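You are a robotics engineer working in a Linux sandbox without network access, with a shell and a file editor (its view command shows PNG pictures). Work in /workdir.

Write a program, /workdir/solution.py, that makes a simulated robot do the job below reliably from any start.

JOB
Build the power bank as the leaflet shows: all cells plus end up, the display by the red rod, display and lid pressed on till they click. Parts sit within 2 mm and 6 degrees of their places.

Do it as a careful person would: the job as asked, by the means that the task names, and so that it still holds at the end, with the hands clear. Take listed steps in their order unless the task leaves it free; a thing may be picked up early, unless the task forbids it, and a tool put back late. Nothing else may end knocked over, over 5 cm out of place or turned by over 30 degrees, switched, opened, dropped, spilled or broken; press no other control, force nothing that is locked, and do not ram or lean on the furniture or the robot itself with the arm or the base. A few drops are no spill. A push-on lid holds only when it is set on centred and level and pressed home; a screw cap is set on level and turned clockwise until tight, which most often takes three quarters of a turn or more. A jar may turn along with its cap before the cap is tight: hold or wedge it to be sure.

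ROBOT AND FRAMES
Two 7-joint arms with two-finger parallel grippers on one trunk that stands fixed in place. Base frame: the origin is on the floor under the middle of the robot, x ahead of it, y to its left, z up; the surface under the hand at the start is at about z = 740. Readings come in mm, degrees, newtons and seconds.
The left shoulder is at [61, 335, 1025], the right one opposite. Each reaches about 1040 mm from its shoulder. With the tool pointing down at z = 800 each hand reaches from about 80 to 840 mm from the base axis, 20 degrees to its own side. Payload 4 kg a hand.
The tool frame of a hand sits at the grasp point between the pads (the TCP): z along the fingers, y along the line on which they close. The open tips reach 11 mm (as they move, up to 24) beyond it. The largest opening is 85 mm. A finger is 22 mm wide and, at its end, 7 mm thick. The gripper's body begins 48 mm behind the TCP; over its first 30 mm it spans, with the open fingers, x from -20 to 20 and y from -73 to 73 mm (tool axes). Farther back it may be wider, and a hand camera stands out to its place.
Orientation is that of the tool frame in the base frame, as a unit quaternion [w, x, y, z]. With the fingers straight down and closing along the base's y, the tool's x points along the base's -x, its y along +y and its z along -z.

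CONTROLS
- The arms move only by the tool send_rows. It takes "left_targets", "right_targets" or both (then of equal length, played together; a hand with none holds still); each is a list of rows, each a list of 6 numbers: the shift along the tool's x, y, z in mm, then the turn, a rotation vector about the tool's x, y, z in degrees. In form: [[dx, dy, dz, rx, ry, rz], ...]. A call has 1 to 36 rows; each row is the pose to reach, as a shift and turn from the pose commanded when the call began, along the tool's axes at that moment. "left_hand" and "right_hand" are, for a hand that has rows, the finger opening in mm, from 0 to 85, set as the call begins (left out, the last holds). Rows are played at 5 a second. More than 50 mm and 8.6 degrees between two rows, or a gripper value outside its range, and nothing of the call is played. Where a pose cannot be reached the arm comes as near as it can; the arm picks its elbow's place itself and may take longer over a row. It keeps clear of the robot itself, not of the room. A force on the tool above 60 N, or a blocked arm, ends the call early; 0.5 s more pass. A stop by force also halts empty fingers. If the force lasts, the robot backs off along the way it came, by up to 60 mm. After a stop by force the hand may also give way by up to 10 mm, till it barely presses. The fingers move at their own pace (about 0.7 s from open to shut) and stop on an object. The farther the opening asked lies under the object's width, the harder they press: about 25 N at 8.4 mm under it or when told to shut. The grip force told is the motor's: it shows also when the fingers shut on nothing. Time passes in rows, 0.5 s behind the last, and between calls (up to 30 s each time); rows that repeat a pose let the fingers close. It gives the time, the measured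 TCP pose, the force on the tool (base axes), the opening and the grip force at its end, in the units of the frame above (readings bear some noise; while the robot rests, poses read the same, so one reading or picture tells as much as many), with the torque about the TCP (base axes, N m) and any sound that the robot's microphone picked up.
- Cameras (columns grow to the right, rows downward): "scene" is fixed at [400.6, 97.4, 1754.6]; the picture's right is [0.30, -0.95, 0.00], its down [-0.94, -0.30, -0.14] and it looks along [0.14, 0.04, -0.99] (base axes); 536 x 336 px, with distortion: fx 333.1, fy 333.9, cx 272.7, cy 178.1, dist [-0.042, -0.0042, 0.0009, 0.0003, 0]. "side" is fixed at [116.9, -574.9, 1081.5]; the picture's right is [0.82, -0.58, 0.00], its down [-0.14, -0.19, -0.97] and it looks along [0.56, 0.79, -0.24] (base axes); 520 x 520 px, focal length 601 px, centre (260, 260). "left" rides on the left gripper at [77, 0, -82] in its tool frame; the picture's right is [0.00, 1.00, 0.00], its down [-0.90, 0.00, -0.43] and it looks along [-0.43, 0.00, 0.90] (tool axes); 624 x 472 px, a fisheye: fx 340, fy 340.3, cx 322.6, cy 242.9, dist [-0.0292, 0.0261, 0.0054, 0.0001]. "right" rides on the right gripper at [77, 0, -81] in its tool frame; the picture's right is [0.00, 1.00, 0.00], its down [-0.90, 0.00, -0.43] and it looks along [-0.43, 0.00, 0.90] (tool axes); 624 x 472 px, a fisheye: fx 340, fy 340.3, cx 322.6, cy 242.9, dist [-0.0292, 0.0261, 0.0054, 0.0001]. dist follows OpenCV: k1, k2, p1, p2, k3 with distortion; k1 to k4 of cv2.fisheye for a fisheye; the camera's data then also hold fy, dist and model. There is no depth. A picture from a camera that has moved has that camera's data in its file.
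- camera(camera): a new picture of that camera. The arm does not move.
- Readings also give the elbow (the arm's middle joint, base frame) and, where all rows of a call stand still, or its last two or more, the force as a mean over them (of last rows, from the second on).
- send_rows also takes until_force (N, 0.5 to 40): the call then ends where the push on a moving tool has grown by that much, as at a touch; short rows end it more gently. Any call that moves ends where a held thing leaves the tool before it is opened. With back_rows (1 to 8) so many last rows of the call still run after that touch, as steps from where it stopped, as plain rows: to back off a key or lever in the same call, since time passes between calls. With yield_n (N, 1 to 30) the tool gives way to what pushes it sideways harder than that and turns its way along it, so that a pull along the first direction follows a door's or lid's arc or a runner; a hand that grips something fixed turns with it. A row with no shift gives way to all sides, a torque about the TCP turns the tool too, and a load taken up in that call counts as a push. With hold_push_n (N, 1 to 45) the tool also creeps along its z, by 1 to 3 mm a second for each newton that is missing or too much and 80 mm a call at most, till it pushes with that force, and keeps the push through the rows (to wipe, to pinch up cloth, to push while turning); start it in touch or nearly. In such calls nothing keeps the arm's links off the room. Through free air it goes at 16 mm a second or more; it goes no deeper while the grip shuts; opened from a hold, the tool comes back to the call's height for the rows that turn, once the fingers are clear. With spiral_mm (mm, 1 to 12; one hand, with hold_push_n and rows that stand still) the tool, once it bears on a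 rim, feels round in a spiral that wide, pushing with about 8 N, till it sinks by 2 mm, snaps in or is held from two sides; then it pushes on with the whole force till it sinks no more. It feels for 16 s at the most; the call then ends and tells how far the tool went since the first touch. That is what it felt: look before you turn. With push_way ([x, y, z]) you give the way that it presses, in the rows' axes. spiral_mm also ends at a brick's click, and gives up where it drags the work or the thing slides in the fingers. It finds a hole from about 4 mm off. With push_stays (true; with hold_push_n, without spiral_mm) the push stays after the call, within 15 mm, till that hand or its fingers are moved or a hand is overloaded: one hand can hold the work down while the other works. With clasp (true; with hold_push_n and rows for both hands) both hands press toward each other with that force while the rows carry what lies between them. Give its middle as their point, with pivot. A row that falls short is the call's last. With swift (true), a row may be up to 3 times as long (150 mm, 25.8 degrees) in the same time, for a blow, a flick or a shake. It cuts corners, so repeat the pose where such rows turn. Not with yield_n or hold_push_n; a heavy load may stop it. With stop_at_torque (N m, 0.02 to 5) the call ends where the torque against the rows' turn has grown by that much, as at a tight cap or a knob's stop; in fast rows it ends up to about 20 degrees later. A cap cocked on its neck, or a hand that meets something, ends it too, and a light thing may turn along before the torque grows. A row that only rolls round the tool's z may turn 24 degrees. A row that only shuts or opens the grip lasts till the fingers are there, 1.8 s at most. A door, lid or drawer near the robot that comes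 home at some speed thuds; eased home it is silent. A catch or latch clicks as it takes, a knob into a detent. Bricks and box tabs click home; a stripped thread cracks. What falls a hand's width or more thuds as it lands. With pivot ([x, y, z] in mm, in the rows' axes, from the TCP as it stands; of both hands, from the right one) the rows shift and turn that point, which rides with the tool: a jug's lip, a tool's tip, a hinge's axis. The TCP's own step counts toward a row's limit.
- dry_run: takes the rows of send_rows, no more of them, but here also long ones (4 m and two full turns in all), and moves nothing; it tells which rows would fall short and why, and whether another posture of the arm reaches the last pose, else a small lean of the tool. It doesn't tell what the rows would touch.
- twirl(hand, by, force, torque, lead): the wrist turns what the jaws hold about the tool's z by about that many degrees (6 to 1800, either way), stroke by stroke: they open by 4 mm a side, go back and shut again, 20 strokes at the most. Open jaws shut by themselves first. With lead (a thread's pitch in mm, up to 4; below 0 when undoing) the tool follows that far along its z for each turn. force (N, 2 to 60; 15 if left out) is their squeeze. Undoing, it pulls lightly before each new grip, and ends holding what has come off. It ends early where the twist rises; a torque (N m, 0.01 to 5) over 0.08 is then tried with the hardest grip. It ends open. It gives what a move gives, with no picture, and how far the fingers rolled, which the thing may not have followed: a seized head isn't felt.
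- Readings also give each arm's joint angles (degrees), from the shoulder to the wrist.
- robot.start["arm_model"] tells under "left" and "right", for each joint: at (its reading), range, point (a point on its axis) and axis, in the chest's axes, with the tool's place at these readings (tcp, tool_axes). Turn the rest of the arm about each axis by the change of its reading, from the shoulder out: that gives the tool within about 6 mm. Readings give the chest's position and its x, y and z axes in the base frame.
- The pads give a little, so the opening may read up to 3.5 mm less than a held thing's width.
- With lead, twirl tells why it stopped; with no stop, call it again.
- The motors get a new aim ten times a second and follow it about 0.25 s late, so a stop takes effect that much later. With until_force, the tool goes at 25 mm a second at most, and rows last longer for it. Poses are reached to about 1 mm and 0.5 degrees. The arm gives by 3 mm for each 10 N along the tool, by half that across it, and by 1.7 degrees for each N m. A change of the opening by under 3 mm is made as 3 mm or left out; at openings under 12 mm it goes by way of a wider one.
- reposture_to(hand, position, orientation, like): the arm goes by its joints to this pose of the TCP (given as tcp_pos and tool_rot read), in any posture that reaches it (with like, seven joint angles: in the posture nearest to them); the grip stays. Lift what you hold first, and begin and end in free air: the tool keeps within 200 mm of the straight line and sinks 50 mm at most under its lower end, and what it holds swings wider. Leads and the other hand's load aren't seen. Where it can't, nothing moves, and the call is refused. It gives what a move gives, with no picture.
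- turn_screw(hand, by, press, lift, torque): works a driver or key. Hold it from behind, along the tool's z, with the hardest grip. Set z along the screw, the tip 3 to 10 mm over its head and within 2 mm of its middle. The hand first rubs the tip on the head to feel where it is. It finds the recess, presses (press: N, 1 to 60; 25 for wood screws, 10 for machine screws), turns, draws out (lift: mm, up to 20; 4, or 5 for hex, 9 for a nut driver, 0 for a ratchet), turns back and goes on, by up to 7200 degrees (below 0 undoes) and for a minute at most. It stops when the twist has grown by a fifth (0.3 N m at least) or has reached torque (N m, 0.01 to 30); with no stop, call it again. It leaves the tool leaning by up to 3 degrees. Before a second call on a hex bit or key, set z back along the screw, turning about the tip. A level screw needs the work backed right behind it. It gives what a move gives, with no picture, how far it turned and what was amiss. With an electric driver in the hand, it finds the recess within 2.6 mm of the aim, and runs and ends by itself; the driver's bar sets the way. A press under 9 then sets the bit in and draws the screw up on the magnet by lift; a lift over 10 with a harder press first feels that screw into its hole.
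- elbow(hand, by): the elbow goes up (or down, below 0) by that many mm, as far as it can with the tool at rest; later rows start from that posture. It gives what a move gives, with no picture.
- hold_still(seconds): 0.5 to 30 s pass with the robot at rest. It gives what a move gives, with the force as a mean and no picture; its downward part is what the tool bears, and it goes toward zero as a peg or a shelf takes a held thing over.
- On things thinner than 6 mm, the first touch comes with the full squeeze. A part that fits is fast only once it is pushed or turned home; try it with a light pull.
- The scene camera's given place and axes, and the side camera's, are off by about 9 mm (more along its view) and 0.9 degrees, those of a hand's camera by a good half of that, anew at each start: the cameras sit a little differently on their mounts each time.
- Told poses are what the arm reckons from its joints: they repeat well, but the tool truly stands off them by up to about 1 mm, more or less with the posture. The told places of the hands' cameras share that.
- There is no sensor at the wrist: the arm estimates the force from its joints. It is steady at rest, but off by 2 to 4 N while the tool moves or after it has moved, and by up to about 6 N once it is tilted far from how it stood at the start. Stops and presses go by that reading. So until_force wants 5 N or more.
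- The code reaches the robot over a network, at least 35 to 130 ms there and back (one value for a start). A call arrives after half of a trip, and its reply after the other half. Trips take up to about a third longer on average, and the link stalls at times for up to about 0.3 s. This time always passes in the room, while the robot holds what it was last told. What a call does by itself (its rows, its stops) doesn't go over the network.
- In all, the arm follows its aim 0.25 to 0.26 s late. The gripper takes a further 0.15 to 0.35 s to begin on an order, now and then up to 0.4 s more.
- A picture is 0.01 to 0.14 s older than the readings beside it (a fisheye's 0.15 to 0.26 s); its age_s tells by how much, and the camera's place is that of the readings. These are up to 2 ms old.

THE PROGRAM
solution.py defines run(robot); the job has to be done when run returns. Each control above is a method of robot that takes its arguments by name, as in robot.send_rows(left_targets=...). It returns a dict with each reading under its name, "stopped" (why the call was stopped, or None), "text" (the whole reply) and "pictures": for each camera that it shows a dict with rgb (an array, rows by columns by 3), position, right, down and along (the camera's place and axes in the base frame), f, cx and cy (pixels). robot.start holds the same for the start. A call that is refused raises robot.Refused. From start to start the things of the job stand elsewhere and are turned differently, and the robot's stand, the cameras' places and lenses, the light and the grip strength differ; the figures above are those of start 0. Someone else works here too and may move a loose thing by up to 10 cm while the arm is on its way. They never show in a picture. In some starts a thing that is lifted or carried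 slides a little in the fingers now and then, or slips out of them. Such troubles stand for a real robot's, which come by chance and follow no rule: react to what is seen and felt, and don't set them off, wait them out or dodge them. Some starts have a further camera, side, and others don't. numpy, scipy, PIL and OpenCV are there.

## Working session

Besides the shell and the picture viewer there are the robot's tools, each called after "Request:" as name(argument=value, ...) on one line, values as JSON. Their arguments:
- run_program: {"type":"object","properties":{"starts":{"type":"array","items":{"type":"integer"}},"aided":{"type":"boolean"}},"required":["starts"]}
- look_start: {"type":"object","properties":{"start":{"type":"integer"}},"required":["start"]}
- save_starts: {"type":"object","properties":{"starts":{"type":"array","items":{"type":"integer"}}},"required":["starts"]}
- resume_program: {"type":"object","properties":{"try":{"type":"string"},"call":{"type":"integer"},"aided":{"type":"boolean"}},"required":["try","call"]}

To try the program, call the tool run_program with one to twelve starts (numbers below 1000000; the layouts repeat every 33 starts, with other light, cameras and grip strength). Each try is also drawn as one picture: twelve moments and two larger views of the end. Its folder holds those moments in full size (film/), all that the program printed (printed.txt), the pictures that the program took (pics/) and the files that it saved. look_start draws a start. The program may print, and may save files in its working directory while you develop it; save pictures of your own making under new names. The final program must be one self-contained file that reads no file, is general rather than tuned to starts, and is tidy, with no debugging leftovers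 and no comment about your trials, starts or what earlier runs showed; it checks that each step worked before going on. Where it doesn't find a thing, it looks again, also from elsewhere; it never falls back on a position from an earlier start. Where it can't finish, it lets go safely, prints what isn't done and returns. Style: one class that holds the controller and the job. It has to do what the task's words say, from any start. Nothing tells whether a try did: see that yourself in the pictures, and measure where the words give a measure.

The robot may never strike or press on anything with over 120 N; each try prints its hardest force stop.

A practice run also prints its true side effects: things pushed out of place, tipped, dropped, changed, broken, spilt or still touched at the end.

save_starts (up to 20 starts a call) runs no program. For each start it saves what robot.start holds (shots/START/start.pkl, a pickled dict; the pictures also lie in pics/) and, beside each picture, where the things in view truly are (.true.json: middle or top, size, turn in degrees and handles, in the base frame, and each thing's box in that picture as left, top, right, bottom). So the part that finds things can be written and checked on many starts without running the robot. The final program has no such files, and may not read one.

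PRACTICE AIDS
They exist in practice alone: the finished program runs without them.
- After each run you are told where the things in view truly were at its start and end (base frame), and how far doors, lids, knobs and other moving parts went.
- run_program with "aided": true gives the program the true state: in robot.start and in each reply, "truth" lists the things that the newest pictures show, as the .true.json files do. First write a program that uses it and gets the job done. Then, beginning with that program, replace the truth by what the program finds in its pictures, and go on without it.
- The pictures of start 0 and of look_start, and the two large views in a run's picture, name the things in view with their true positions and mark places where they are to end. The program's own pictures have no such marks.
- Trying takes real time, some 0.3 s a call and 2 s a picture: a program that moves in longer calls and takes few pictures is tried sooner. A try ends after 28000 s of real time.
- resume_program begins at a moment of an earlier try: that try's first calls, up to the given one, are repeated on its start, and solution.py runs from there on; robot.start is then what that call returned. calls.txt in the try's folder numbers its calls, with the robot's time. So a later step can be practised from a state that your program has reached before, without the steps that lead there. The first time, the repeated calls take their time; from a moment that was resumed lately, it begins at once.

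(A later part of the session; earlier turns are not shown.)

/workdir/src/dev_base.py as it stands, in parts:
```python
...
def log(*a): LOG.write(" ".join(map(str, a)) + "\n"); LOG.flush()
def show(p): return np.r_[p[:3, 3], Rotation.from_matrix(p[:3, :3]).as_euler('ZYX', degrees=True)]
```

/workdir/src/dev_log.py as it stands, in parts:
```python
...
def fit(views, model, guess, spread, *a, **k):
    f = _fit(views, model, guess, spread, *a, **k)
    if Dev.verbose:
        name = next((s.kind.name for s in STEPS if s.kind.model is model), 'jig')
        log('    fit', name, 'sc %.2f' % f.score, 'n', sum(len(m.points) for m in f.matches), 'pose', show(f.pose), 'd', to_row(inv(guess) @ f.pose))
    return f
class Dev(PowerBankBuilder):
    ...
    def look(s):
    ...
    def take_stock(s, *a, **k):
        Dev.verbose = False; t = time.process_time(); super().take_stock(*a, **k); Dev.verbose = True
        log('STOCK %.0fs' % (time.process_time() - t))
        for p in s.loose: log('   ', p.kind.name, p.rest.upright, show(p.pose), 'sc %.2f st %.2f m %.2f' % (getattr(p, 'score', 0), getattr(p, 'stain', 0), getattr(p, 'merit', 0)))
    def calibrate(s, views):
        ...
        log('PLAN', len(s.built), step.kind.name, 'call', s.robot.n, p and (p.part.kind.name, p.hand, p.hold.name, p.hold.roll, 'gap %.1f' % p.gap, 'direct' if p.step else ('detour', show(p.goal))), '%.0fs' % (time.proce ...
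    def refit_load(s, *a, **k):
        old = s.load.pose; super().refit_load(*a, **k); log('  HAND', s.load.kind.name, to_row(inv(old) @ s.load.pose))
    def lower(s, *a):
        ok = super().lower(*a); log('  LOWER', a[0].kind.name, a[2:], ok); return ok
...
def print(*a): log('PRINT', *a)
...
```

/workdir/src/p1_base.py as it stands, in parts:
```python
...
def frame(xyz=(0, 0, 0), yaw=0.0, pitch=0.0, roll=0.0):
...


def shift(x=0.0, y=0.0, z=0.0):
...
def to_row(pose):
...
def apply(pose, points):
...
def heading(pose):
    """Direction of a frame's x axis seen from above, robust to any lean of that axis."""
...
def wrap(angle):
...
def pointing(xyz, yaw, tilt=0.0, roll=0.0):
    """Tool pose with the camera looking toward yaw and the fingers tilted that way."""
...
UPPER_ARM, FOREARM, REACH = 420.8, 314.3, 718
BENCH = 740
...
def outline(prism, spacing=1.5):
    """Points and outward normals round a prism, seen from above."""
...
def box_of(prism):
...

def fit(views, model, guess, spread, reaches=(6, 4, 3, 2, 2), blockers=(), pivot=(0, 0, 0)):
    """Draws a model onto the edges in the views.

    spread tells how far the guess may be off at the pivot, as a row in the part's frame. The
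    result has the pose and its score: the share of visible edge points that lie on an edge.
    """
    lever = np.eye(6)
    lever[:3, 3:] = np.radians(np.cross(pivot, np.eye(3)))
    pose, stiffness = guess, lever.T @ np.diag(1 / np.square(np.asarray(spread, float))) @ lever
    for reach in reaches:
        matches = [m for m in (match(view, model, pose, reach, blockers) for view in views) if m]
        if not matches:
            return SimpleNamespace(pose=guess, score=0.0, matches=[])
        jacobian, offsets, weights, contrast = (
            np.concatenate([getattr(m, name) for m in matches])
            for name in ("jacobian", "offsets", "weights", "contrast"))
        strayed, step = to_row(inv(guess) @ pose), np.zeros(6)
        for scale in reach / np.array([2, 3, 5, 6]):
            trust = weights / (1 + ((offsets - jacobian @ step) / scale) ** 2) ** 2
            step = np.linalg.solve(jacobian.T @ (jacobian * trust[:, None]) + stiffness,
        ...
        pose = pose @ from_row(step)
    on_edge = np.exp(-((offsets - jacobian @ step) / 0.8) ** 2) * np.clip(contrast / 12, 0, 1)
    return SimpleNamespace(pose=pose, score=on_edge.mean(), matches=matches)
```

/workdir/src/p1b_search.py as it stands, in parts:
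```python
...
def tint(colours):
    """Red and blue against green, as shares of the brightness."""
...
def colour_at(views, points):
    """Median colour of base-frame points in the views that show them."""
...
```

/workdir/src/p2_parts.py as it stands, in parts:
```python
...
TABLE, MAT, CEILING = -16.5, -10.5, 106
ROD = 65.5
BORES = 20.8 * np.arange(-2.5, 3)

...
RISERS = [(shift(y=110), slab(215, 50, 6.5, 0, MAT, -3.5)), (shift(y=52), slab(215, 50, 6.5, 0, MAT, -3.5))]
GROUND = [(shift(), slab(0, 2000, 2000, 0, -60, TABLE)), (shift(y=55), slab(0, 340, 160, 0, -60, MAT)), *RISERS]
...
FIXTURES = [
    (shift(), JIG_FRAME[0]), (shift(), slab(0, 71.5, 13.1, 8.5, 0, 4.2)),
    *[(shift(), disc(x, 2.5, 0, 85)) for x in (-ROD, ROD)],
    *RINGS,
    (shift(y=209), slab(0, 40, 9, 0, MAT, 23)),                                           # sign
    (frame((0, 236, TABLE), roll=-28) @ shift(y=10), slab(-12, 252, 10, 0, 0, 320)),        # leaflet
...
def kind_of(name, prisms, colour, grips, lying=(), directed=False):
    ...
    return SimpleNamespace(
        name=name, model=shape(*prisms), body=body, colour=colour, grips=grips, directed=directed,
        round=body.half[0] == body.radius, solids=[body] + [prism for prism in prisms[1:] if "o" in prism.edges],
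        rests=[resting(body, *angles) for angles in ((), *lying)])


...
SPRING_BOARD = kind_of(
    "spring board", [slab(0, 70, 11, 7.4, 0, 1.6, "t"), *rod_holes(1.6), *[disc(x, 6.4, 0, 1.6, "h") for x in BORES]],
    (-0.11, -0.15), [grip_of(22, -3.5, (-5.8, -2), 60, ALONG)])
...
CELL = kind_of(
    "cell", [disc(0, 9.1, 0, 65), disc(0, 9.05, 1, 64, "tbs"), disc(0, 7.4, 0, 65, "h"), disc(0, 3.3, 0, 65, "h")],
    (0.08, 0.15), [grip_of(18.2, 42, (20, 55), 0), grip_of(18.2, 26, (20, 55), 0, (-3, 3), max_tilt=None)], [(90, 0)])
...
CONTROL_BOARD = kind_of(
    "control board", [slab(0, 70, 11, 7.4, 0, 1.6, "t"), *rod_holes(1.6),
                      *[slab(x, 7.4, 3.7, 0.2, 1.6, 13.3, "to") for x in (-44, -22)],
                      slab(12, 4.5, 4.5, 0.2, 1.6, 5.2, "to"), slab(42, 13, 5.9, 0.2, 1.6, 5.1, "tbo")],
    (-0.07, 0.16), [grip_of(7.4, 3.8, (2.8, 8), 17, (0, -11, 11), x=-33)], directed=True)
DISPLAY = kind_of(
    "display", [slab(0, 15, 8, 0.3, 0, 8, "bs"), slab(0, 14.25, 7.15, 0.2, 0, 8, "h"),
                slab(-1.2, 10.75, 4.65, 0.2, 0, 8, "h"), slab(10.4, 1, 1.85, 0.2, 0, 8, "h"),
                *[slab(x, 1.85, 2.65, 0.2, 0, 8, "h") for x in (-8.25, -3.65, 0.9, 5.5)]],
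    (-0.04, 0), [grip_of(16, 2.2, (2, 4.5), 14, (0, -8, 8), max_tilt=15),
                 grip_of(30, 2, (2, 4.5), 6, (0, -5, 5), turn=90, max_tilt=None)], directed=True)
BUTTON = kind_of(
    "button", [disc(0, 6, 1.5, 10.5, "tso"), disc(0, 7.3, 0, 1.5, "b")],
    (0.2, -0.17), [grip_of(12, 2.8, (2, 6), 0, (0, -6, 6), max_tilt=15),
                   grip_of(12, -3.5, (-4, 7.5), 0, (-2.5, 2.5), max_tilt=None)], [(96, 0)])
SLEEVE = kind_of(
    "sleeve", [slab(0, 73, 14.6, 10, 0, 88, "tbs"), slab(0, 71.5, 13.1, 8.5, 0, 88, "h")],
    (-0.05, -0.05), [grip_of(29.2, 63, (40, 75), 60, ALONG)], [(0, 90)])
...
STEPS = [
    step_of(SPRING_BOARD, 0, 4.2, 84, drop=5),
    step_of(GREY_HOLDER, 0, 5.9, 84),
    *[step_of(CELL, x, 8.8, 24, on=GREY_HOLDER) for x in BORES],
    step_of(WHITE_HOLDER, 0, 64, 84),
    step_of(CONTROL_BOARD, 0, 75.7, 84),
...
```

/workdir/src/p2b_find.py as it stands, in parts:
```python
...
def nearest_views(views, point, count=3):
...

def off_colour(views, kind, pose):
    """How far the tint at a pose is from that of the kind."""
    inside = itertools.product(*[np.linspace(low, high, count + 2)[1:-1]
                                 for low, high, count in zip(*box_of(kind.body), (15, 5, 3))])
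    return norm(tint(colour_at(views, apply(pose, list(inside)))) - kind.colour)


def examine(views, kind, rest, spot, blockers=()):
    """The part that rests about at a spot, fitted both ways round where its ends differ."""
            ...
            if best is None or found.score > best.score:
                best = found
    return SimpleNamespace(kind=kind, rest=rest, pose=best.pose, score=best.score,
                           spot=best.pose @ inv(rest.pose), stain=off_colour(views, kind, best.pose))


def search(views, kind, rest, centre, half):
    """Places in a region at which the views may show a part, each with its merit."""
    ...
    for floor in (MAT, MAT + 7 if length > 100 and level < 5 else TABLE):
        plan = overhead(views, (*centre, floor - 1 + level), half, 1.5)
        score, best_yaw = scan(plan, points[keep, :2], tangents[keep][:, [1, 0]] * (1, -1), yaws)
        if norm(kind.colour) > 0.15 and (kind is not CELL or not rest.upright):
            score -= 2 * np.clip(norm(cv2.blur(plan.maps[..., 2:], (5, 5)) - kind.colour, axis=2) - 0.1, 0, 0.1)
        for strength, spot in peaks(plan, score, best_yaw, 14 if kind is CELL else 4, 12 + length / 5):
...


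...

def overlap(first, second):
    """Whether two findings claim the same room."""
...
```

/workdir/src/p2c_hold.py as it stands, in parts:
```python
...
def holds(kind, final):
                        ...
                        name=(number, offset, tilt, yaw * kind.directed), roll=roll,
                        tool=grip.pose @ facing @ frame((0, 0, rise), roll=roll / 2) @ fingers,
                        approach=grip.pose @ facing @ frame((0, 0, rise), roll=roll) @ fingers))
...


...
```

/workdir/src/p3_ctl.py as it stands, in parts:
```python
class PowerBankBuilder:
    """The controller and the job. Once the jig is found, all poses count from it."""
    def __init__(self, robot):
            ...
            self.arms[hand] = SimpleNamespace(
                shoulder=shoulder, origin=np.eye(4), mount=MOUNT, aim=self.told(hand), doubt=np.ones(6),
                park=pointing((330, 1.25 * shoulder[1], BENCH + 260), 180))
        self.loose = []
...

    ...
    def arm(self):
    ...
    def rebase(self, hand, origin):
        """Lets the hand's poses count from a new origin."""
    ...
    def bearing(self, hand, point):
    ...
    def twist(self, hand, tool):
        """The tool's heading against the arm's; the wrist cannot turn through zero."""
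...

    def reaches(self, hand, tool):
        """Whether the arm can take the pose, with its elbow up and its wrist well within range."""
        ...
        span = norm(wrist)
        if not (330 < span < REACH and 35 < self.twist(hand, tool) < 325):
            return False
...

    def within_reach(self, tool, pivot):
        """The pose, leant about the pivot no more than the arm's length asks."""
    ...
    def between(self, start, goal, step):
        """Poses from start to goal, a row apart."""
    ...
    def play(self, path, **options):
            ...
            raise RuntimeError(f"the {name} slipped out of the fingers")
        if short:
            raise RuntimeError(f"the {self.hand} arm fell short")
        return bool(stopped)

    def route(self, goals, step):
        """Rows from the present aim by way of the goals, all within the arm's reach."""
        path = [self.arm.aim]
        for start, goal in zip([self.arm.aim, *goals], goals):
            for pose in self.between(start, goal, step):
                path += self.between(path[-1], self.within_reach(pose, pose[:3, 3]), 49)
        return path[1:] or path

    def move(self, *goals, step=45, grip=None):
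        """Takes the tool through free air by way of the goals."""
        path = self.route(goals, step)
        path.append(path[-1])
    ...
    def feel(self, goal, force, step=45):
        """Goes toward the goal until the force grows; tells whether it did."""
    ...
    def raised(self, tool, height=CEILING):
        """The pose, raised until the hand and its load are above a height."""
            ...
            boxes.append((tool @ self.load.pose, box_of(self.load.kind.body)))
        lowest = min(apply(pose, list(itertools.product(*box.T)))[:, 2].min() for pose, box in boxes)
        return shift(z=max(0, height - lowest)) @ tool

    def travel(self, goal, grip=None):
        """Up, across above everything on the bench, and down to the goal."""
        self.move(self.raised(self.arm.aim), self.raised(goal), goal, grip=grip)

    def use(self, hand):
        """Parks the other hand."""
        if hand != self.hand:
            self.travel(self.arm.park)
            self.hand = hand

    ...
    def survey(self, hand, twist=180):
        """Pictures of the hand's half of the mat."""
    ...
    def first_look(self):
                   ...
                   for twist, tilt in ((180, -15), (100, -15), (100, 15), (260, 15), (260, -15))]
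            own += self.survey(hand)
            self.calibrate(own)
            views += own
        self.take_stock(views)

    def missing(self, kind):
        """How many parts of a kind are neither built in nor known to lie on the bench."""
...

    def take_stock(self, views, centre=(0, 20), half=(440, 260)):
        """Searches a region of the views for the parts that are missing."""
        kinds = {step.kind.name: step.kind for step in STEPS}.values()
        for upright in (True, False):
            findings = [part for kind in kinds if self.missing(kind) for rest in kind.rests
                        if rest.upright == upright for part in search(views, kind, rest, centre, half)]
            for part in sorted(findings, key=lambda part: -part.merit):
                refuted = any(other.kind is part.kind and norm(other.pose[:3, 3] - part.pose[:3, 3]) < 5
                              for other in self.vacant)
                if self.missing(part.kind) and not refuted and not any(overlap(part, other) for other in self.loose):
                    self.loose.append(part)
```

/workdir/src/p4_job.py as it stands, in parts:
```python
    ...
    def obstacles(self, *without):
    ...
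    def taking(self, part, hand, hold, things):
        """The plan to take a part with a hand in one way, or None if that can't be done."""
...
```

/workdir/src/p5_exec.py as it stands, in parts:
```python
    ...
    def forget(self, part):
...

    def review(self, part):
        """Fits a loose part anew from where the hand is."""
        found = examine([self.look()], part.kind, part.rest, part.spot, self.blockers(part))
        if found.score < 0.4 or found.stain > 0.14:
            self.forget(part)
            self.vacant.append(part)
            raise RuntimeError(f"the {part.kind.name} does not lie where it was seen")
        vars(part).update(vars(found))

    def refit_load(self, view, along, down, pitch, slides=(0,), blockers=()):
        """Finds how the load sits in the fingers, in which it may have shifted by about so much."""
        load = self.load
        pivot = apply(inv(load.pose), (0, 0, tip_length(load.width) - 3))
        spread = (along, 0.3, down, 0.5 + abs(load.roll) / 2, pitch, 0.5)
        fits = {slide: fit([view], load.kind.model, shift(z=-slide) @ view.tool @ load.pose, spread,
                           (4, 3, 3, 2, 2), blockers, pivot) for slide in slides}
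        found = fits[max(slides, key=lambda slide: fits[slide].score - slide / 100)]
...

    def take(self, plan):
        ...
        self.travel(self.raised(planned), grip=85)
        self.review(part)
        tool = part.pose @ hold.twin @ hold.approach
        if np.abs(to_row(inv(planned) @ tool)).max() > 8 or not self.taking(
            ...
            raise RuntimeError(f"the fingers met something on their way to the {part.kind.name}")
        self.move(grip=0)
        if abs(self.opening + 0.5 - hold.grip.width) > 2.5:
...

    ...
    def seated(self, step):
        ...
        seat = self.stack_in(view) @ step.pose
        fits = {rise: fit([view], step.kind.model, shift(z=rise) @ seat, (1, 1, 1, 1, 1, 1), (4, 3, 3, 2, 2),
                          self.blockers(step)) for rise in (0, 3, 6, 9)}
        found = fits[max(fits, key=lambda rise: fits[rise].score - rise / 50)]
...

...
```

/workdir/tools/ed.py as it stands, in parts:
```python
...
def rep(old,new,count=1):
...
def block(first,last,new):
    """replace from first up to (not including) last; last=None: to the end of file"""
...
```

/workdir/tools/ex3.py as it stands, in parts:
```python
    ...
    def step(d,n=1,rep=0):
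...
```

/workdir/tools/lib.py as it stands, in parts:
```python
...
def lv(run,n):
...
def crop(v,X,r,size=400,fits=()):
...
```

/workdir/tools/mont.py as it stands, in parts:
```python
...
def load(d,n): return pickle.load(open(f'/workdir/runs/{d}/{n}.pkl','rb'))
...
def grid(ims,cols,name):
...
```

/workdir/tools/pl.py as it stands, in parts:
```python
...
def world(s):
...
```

View /workdir/view/a.png

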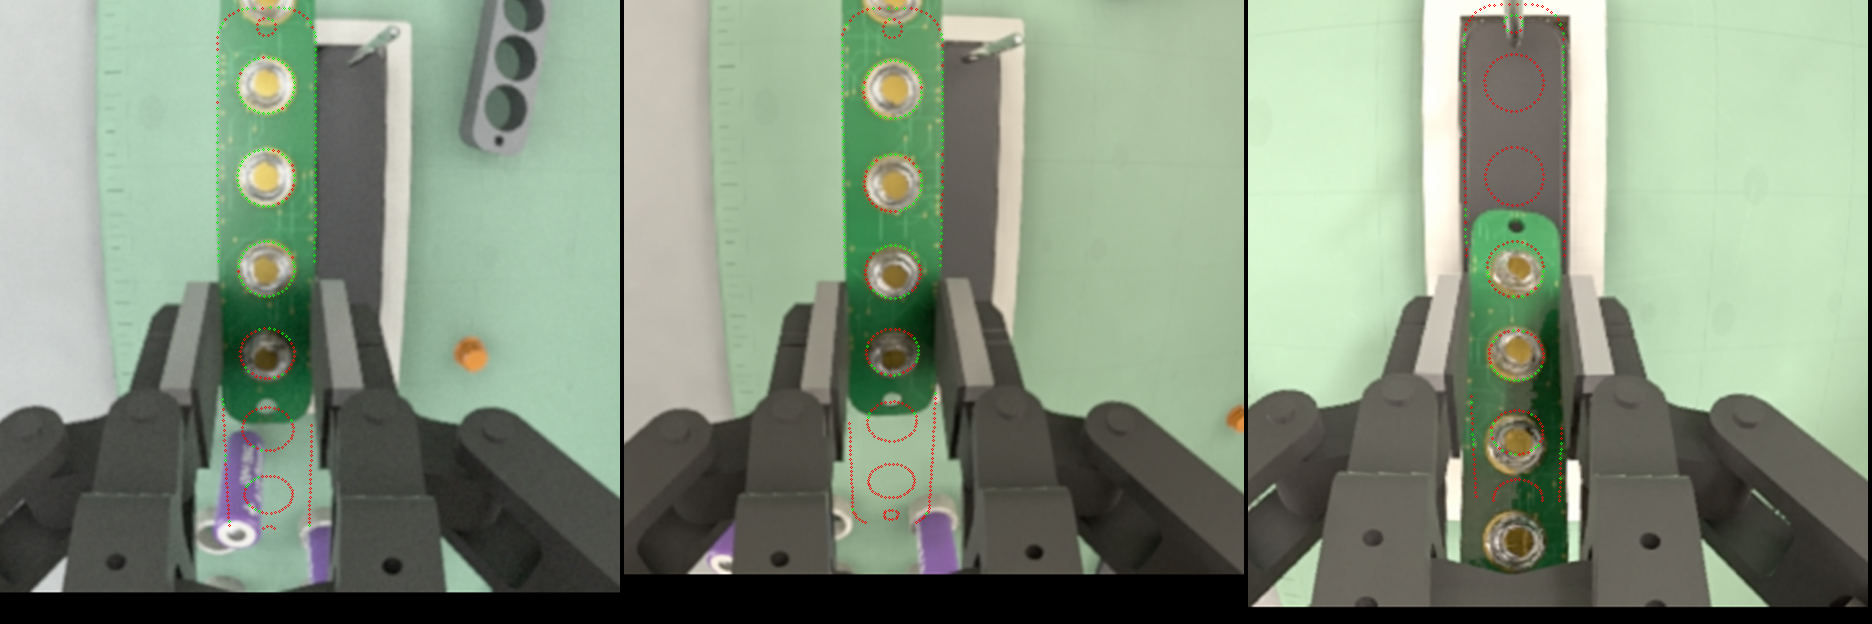

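```bash
cd /workdir; awk '/^PLAN 10/,/^PLAN 11/' runs/020_start12/log.txt | grep -E "PLAN|T display|HAND|mv r call (3[23])" | cut -c1-190 | head -24; grep -h "fit sleeve" runs/019_start0/log.txt runs/020_start12/log.txt | cut -c1-130 | awk 'NR<8'; cd tools; cat > t.py <<'E'
from lib import *
import glob
v=lv('020_start12',62);w=lv('020_start12',63)
X=np.array([245,163.6,-6])
ims=[crop(v,X,45,400),crop(w,X,45,400)]
v=lv('019',97);ims.append(crop(v,apply(v.tool,(0,0,24)),70,400))
for f in sorted(glob.glob('/workdir/runs/020_start12/v*.pkl')):
    v=lv('020_start12',int(f.split('/v')[-1][:-4]))
    if v.load and v.load[0]=='display' and v.opening>25: ims.append(crop(v,apply(v.tool,(0,0,24)),70,400));break
grid(ims,4,'a')
st=pickle.load(open('/workdir/shots/10/start.pkl','rb'))
B=PowerBankBuilder(SimpleNamespace(start=st));B.hand='left'
vs=[lv('020_start10',int(f.split('/v')[-1][:-4])) for f in sorted(glob.glob('/workdir/runs/020_start10/v*.pkl'))[-1:]]
B.rebase('left',vs[-1].origin);a=vs[-1].tool;b=pointing((-283,77,130),45)
for g in (pointing((-283,77,130),45),pointing((-283,77,130),225)):
  print([(round(B.twist('left',p)),int(B.reaches('left',p))) for p in B.between(a,g,45)])
E
python3 t.py
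```

```text
PLAN 10 display call 287 ('display', 'right', (1, 0, -15, 180), 0, 'gap 55.9', ('detour', array([ 90. , 100. , -10.5,  45. ,   0. ,   0. ]))) 0s
PLAN 10 display call 297 ('display', 'right', (1, 0, -15, 180), 0, 'gap 55.3', ('detour', array([ 90. , 100. , -10.5,  45. ,   0. ,   0. ]))) 0s
      T display [298.24 152.63  -5.83] 3.0 0
PLAN 10 display call 328 ('display', 'right', (1, 0, -15, 180), 0, 'gap 67.7', ('detour', array([ 90. , 100. , -10.5,  45. ,   0. ,   0. ]))) 0s
  mv r call 333 t 588 [298.44 147.33 132.47  93.42] e [ 0.56  0.38 -0.1 ]    F [-0.2, -0.8, -2.7] o 44.4  load None
  mv r call 334 t 594 [298.14 146.63  17.17  93.42] e [-0.19  0.04  0.05] 9   F [1.1, -1.8, 1.2] o 44.4  load None
  mv r call 335 t 596 [298.34 146.53  17.17  93.42] e [-0.3   0.23  0.03]    F [0.9, -1.9, 0.9] o 30.0  load None
  HAND display [ 0.09 -0.06  0.12 -0.09  0.01  0.03]
      T display [ 90.3  100.38 110.17] 45.0 0
  HAND display [-0.01  0.07  0.16 -0.01  0.04  0.01]
PLAN 10 display call 347 ('display', 'left', (0, 0, 0, 180), 0, 'gap 31.0', 'direct') 0s
      T display [90.29 99.11 -6.71] 45.0 0
  HAND display [ 0.42  0.   -0.17 -0.04  0.04  0.1 ]
      T display [ 41.22 -32.87  98.29] 0.0 1
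  HAND display [-0.01 -0.05 -0.01 -0.03  0.17  0.  ]
      T display [42.24  0.13 85.29] 0.0 0
PLAN 11 button call 373 ('button', 'left', (0, 0, 0, 0), 0, 'gap 18.3', 'direct') 0s
    fit sleeve sc 0.65 n 600 pose [-161.94  160.02  -11.28  137.01   -0.12   -0.17] d [-0.23 -0.52 -0.78 -0.17 -0.12 -0.03]
    fit sleeve sc 0.64 n 498 pose [-162.31  159.53  -11.38  137.12   -0.39    0.14] d [-0.27 -0.02 -0.1  -0.02 -0.14 -0.2 ]
    fit sleeve sc 0.72 n 493 pose [ -0.31 -56.63  95.12  -0.02   0.6    0.11] d [-0.55 -0.08  0.19 -0.09  0.44 -0.06]
    fit sleeve sc 0.71 n 493 pose [ -0.31 -56.64  95.08  -0.02   0.6    0.1 ] d [-0.55 -0.08  3.16 -0.1   0.44 -0.07]
    fit sleeve sc 0.46 n 532 pose [ -0.22 -56.62  91.12   0.05   0.73  -0.15] d [-0.46 -0.06  2.2  -0.36  0.57 -0.  ]
    fit sleeve sc 0.46 n 532 pose [ -0.2  -56.67  90.94   0.07   0.56  -0.17] d [-0.45 -0.1   5.01 -0.38  0.4   0.02]
    fit sleeve sc 0.72 n 581 pose [-0.29  0.25 -0.78 -0.02  0.28 -0.16] d [-0.4   0.43 -0.76 -0.16  0.29  0.03]
[(113, 1), (123, 1), (134, 1), (145, 1), (156, 1), (167, 0), (178, 0), (188, 1), (198, 1), (207, 1), (216, 1), (225, 1), (232, 1), (240, 1), (247, 1), (254, 1), (261, 1), (268, 1), (274, 1), (281, 1), (287, 1), (294, 1), (301, 1), (307, 1)]
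[(107, 1), (112, 1), (116, 1), (120, 1), (124, 1), (127, 1)]
```

View /workdir/view/a.png

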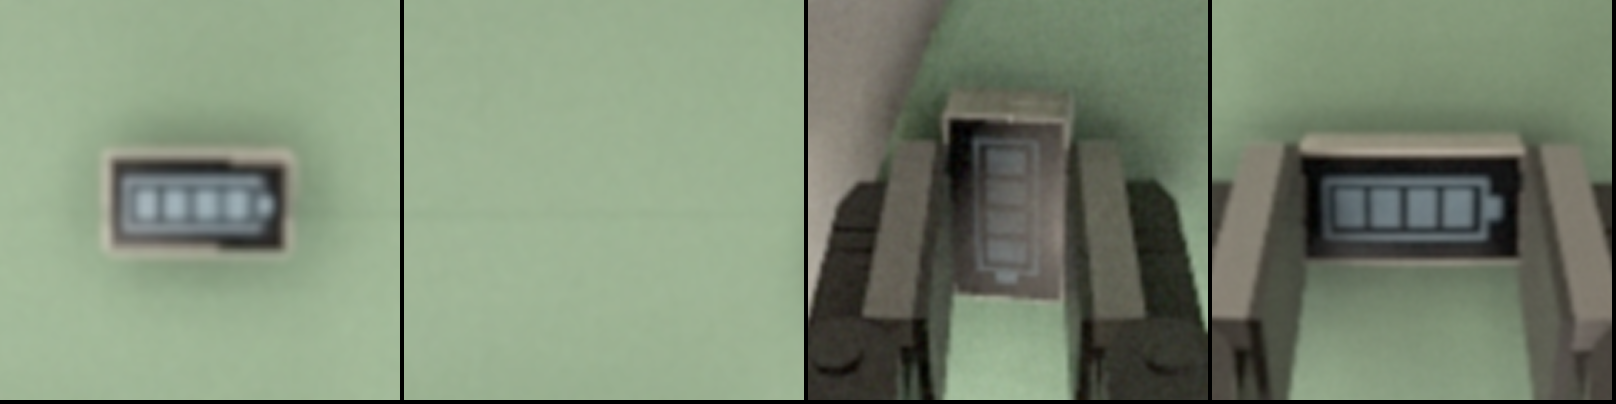

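```bash
cd /workdir/tools; python3 - <<'E'
from ed import *
rep('''def fit(views, model, guess, spread, reaches=(6, 4, 3, 2, 2), blockers=(), pivot=(0, 0, 0)):
    """Draws a model onto the edges in the views.
''','''def fit(views, model, guess, spread, reaches=(4, 3, 3, 2, 2), blockers=(), pivot=(0, 0, 0), start=None):
    """Draws a model onto the edges in the views, beginning at the guess or at a start near it.
''')
rep('''    pose, stiffness = guess, lever.T @ np.diag(1 / np.square(np.asarray(spread, float))) @ lever
''','''    stiffness = lever.T @ np.diag(1 / np.square(np.asarray(spread, float))) @ lever
    pose = guess if start is None else start
''')
rep('''    return SimpleNamespace(pose=pose, score=on_edge.mean(), matches=matches)
''','''    return SimpleNamespace(pose=pose, score=on_edge.mean(), matches=matches, guess=guess, spread=spread)


def improved(found, views, model, hops, blockers=()):
    """Hops a fit off look-alike edges for as long as that raises its score."""
    while found.score > 0.25:
        other = max((fit(views, model, found.guess, found.spread, (3, 2, 2), blockers,
                         start=found.pose @ shift(*(sign * np.array(hop))))
                     for hop in hops for sign in (1, -1)), key=lambda other: other.score)
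        if other.score < found.score + 0.02:
            break
        found = other
    return found
''')
rep('''                best = found
    return SimpleNamespace(kind=kind''','''                best = found
    hops = [axes @ (1.5, 0, 0), axes @ (0, 1.5, 0)] + [(PITCH, 0, 0)] * kind.repeating
    best = improved(best, views, kind.model, hops, blockers)
    return SimpleNamespace(kind=kind''')
rep("BORES = 20.8 * np.arange(-2.5, 3)","PITCH = 20.8\nBORES = PITCH * np.arange(-2.5, 3)")
rep('''        round=body.half[0] == body.radius, solids=''','''        round=body.half[0] == body.radius, repeating=any(prism.x == BORES[0] for prism in prisms),
        solids=''')
rep("frame((0, 0, rise), roll=roll / 2)","frame((0, 0, rise), roll=roll / 2 * (kind.body.high < 30))")
rep('''    def reaches(self, hand, tool):''','''    def reaches(self, hand, tool, reach=REACH):''')
rep("if not (330 < span < REACH and","if not (330 < span < reach and")
block('    def travel(self','    def use(self','''    def travel(self, goal, grip=None):
        """Up, across above everything on the bench, and down to the goal; upright if the wrist needs it."""
        ends = self.raised(self.arm.aim), self.raised(goal)
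        corners = ends
        if not all(self.reaches(self.hand, pose, REACH + 5) for pose in self.route(ends, 45)):
            corners = ends[0], *[self.raised(pointing(pose[:3, 3], heading(pose))) for pose in ends], ends[1]
        self.move(*corners, goal, grip=grip)

''')
rep('''        if short:
            raise RuntimeError(f"the {self.hand} arm fell short")
        return bool(stopped)
''','''        if short:
            self.regain_posture()
            raise RuntimeError(f"the {self.hand} arm fell short")
        return bool(stopped)

    def regain_posture(self):
        """Takes the arm by its joints to an upright pose in its usual posture."""
        place = self.tool[:3, 3]
        tool = self.raised(pointing(place, self.bearing(self.hand, place) + 180), CEILING + 60)
        tool = self.arm.origin @ self.within_reach(tool, tool[:3, 3])
        x, y, z, w = Rotation.from_matrix(tool[:3, :3]).as_quat()
        self.reading = self.robot.reposture_to(
            hand=self.hand, position=tool[:3, 3].tolist(), orientation=[w, x, y, z], like=self.arm.posture)
        self.arm.aim = self.tool
''')
rep('''                park=pointing((330, 1.25 * shoulder[1], BENCH + 260), 180))''','''                park=pointing((330, 1.25 * shoulder[1], BENCH + 260), 180), posture=robot.start[hand + "_joint angles"])''')
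block('    def take_stock(self',None,'''    def take_stock(self, views, centre=(0, 20), half=(440, 260)):
        """Searches a region of the views for the parts that are missing."""
        kinds = {step.kind.name: step.kind for step in STEPS}.values()
        for upright in (True, False):
            findings = [part for kind in kinds if self.missing(kind) for rest in kind.rests
                        if rest.upright == upright for part in search(views, kind, rest, centre, half)]
            for part in findings:
                part.merit -= 0.4 * sum(other.kind is part.kind and norm(other.pose[:3, 3] - part.pose[:3, 3]) < 5
                                        for other in self.vacant)
            for part in sorted(findings, key=lambda part: -part.merit):
                if self.missing(part.kind) and not any(overlap(part, other) for other in self.loose):
                    self.loose.append(part)
''')
block('    def review(self','    def refit_load(','''    def review(self, part):
        """Fits a loose part anew from where the hand is; if it is gone, searches the picture for it."""
        view = self.look()
        found = examine([view], part.kind, part.rest, part.spot, self.blockers(part))
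        if found.score > 0.45:
            vars(part).update(vars(found))
            return True
        self.forget(part)
        self.vacant.append(part)
        self.take_stock([view], part.spot[:2, 3], (180, 180))
        return False

''')
block('        self.review(part)\n','        self.move(grip=0)','''        if not self.review(part):
            return False
        tool = part.pose @ hold.twin @ hold.approach
        if np.abs(to_row(inv(planned) @ tool)).max() > 8 or not self.taking(
                part, self.hand, hold, solids(self.obstacles(part))):
            return False
        self.move(self.raised(tool), grip=hold.opening)
        if self.feel(self.raised(tool, top_of(part) + 10), 9):
            raise RuntimeError(f"the fingers met something above the {part.kind.name}")
        near = fit([self.look()], part.kind.model, part.pose, (1, 1, 0.5, 0.5, 0.5, 0.7), blockers=self.blockers(part))
        if near.score < 0.3 or norm(near.pose[:3, 3] - part.pose[:3, 3]) > 2.5:
            return False
        if self.feel(tool, 9) and self.tool[2, 3] > tool[2, 3] + 2.5:
            raise RuntimeError(f"the fingers met something beside the {part.kind.name}")
''')
rep('''def overlap(first, second):''','''def corners_of(pose, box):
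    return apply(pose, list(itertools.product(*box.T)))


def top_of(part):
    return max(corners_of(part.pose, box_of(prism))[:, 2].max() for prism in part.kind.solids)


def overlap(first, second):''')
rep("min(apply(pose, list(itertools.product(*box.T)))[:, 2].min() for pose, box in boxes)","min(corners_of(pose, box)[:, 2].min() for pose, box in boxes)")
rep("""                           (4, 3, 3, 2, 2), blockers, pivot) for slide in slides}""","""                           blockers=blockers, pivot=pivot) for slide in slides}""")
rep("""(1, 1, 1, 1, 1, 1), (4, 3, 3, 2, 2),
                          self.blockers(step))""","""np.ones(6),
                          blockers=self.blockers(step))""")
rep("        for p in s.loose: log(","        for p in s.loose if len(a) == 1 else s.loose[-1:]: log(")
rep("    if Dev.verbose:\n        name","    if Dev.verbose and k.get('start') is None:\n        name")
rep("    def lower(s, *a):","""    def review(s, p):
        ok = super().review(p); log('  REVIEW', p.kind.name, ok, show(p.pose), 'sc %.2f st %.2f' % (getattr(p, 'score', 0), getattr(p, 'stain', 0))); return ok
    def regain_posture(s):
        log('SHORT', s.reading['text'][:600]); super().regain_posture()
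    def lower(s, *a):""")
E
cat > stock.py <<'E'
from pl import *
import pl
def survey_views(run):
    d=glob.glob(f'/workdir/runs/{run}*')[0];L=open(d+'/log.txt').read().split('STOCK')[0]
    n=[int(l.split()[1]) for l in L.splitlines() if l.startswith('  view')]
    return [lv(run,i) for i in n[-18:]]
def truth_parts(s,origin):
    B=world(s%33);J=B.arms['left'].origin
    for p in B.loose: p.pose=inv(origin)@J@p.pose;p.spot=inv(origin)@J@p.spot
    return B.loose
if __name__=='__main__':
  for run in sys.argv[1:]:
    s=int(run.split('start')[1]);V=survey_views(run);T=truth_parts(s,V[0].origin)
    B=world(s%33);B.loose=[];t=time.time();B.take_stock(V);out=[]
    for p in T:
        q=min([q for q in B.loose if q.kind is p.kind],key=lambda q:norm(q.spot[:2,3]-p.spot[:2,3]),default=None)
        e=q and norm(q.spot[:2,3]-p.spot[:2,3]);a=q and wrap(heading(q.spot)-heading(p.spot))
        bad=not q or e>2.5 or (not p.kind.round and (abs(a)>3 if p.kind.directed else min(abs(a),180-abs(a))>3))
        if bad or q.score<.5 or q.stain>.08:
            r=examine(nearest_views(V,p.spot[:3,3]),p.kind,p.rest,p.spot)
            out.append(f"{'BAD ' if bad else ''}{p.kind.name} sc{r.score:.2f} st{r.stain:.2f}"+(f" e{e:.0f} a{a:.0f} got sc{q.score:.2f} m{q.merit:.2f}" if bad and q else ''))
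    print(run,f'{time.time()-t:.0f}s',' | '.join(out),flush=True)
E
export OMP_NUM_THREADS=1 OPENBLAS_NUM_THREADS=1; (python3 -W ignore stock.py 019_start0 020_start{3,6,7,9,10} > /tmp/a.txt 2>&1 &  python3 -W ignore stock.py 020_start{12,13,15,24,26} > /tmp/b.txt 2>&1; wait); cat /tmp/a.txt /tmp/b.txt
```

```text
019_start0 101s spring board sc0.72 st0.10
020_start3 85s 
020_start6 94s spring board sc0.70 st0.09
020_start7 66s control board sc0.68 st0.14
020_start9 62s BAD sleeve sc0.57 st0.03 e3 a-0 got sc0.55 m1.32 | spring board sc0.72 st0.15
020_start10 68s spring board sc0.77 st0.12
020_start12 101s 
020_start13 86s 
020_start15 93s 
020_start24 66s 
020_start26 65s spring board sc0.71 st0.08
```

```bash
cd /workdir/tools; export OMP_NUM_THREADS=1 OPENBLAS_NUM_THREADS=1; cat > t.py <<'E'
from stock import *
import cProfile,pstats
for kind in (SPRING_BOARD,CONTROL_BOARD,BUTTON,CELL,SLEEVE,DISPLAY):
  rows=[]
  for run in ['019_start0']+[f'020_start{s}' for s in (3,6,7,9,10,12,13,15,24,26)]:
    s=int(run.split('start')[1]);V=survey_views(run);T=truth_parts(s,V[0].origin);p=[p for p in T if p.kind is kind][0]
    inside=list(itertools.product(*[np.linspace(low, high, count + 2)[1:-1] for low, high, count in zip(*box_of(kind.body), (15, 5, 3))]))
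    for v in nearest_views(V,p.pose[:3,3]): rows.append(tint(colour_at([v],apply(p.pose,inside))))
  rows=np.array(rows);print(kind.name,kind.colour,'min',rows.min(0),'max',rows.max(0),'med',np.median(rows,0))
B=world(26);B.loose=[]
pr=cProfile.Profile();pr.runcall(B.take_stock,V);st=pstats.Stats(pr)
for k,v in sorted(st.stats.items(),key=lambda kv:-kv[1][3])[:16]: print(k[2],v[0],round(v[3],1))
E
python3 -W ignore t.py
```

```text
spring board (-0.11, -0.15) min [-0.27 -0.22] max [ 0.   -0.03] med [-0.19 -0.18]
control board (-0.07, 0.16) min [-0.12  0.02] max [0.   0.22] med [-0.08  0.15]
button (0.2, -0.17) min [ 0.13 -0.2 ] max [ 0.27 -0.1 ] med [ 0.22 -0.18]
cell (0.08, 0.15) min [0. 0.] max [0.14 0.24] med [0.09 0.17]
sleeve (-0.05, -0.05) min [-0.09 -0.1 ] max [ 0.01 -0.01] med [-0.07 -0.05]
display (-0.04, 0) min [-0.06 -0.02] max [-0.01  0.04] med [-0.03 -0.  ]
fit 642 21.9
overhead 18 20.5
<genexpr> 9726 20.1
match 7278 20.1
scan 18 18.9
<matchTemplate> 758 17.7
<method 'reduce' of 'numpy.ufunc' objects> 160807 13.0
<built-in method builtins.max> 14811 12.7
improved 90 12.7
<genexpr> 566 12.7
in_sight 9525 9.4
hidden 14805 8.0
nearest_edge 7278 7.4
<method 'sum' of 'numpy.ndarray' objects> 15718 6.5
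_sum 15718 6.5
<remap> 22158 4.1
```

```bash
cd /workdir/tools; export OMP_NUM_THREADS=1 OPENBLAS_NUM_THREADS=1; python3 - <<'E'
from ed import *
rep('''def off_colour(views, kind, pose):
    """How far the tint at a pose is from that of the kind."""''','''def off_tint(tints, colour):
    """How far tints are from a colour, which glare may have paled."""
    share = np.clip(tints @ colour / (colour @ colour), 0.55, 1)
    return norm(tints - share[..., None] * colour, axis=-1)


def off_colour(views, kind, pose):''')
rep("return norm(tint(colour_at(views, apply(pose, list(inside)))) - kind.colour)","return off_tint(tint(colour_at(views, apply(pose, list(inside)))), kind.colour)")
rep("np.clip(norm(cv2.blur(plan.maps[..., 2:], (5, 5)) - kind.colour, axis=2) - 0.1, 0, 0.1)","np.clip(off_tint(cv2.blur(plan.maps[..., 2:], (5, 5)), kind.colour) - 0.07, 0, 0.1)")
rep("if norm(kind.colour) > 0.15 and (kind is not CELL or not rest.upright):","if norm(kind.colour) > 0.15 and (kind is not CELL or not rest.upright):")
rep("colour=colour, grips","colour=np.array(colour), grips")
rep("(-0.11, -0.15)","(-0.25, -0.21)");rep("(0.08, 0.15)","(0.12, 0.22)");rep("(-0.07, 0.16)","(-0.11, 0.2)");rep("(0.2, -0.17)","(0.26, -0.2)");rep("(-0.05, -0.05)","(-0.07, -0.06)")
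rep("half, 1.5)\n","half, 2 if length > 100 else 1.5)\n")
rep("while found.score > 0.25:","while found.score > 0.3:")
rep('''            own += self.survey(hand)
            self.calibrate(own)
            views += own
''','''            views += self.survey(hand)
            self.calibrate(own + views[-4:])
''')
E
sed -i 's/return \[lv(run,i) for i in n\[-18:\]\]/return [lv(run,i) for i in n[-13:-9]+n[-4:]]/' stock.py
(python3 -W ignore stock.py 019_start0 020_start{3,6,7,9,10} > /tmp/a.txt 2>&1 &  python3 -W ignore stock.py 020_start{12,13,15,24,26} > /tmp/b.txt 2>&1; wait); cat /tmp/a.txt /tmp/b.txt
cat > map.py <<'E'
from pl import *
def draw(B,sc=.75):
    im=np.full((int(560*sc),int(900*sc),3),235,np.uint8);P=lambda q:np.rint(np.c_[(q[:,0]+450)*sc,(300-q[:,1])*sc]).astype(np.int32)
    def poly(pose,pr,c):
        pts,_=outline(pr,3);cv2.fillConvexPoly(im,cv2.convexHull(P(np.vstack([apply(pose,np.c_[pts,np.full(len(pts),z)]) for z in (pr.low,min(pr.high,100))]))),c)
    poly(*GROUND[1],(170,220,180))
    for g in RISERS+FIXTURES: poly(*g,(120,120,120))
    C={'spring board':(0,120,0),'cell':(150,60,200),'button':(255,130,0),'control board':(0,60,220),'lid':(0,0,0),'sleeve':(150,170,200),'white holder':(255,255,255),'grey holder':(90,90,90),'display':(0,200,200)}
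    for p in B.loose: poly(p.pose,p.kind.body,C[p.kind.name])
    for a in B.arms.values(): cv2.circle(im,tuple(int(k) for k in P(a.shoulder[None])[0]),int(REACH*sc),(255,0,0),1)
    return im
if __name__=='__main__': grid([draw(world(int(s))) for s in sys.argv[1:]],3,'a')
E
python3 -W ignore map.py 1 5 29 32 8 24
```

```text
019_start0 44s spring board sc0.77 st0.13
020_start3 39s 
020_start6 43s spring board sc0.72 st0.11 | BAD button sc0.63 st0.00 e142 a-154 got sc0.51 m1.36
020_start7 37s 
020_start9 33s spring board sc0.74 st0.12
020_start10 31s spring board sc0.78 st0.12
020_start12 34s 
020_start13 41s spring board sc0.77 st0.10
020_start15 43s 
020_start24 43s 
020_start26 34s 
```

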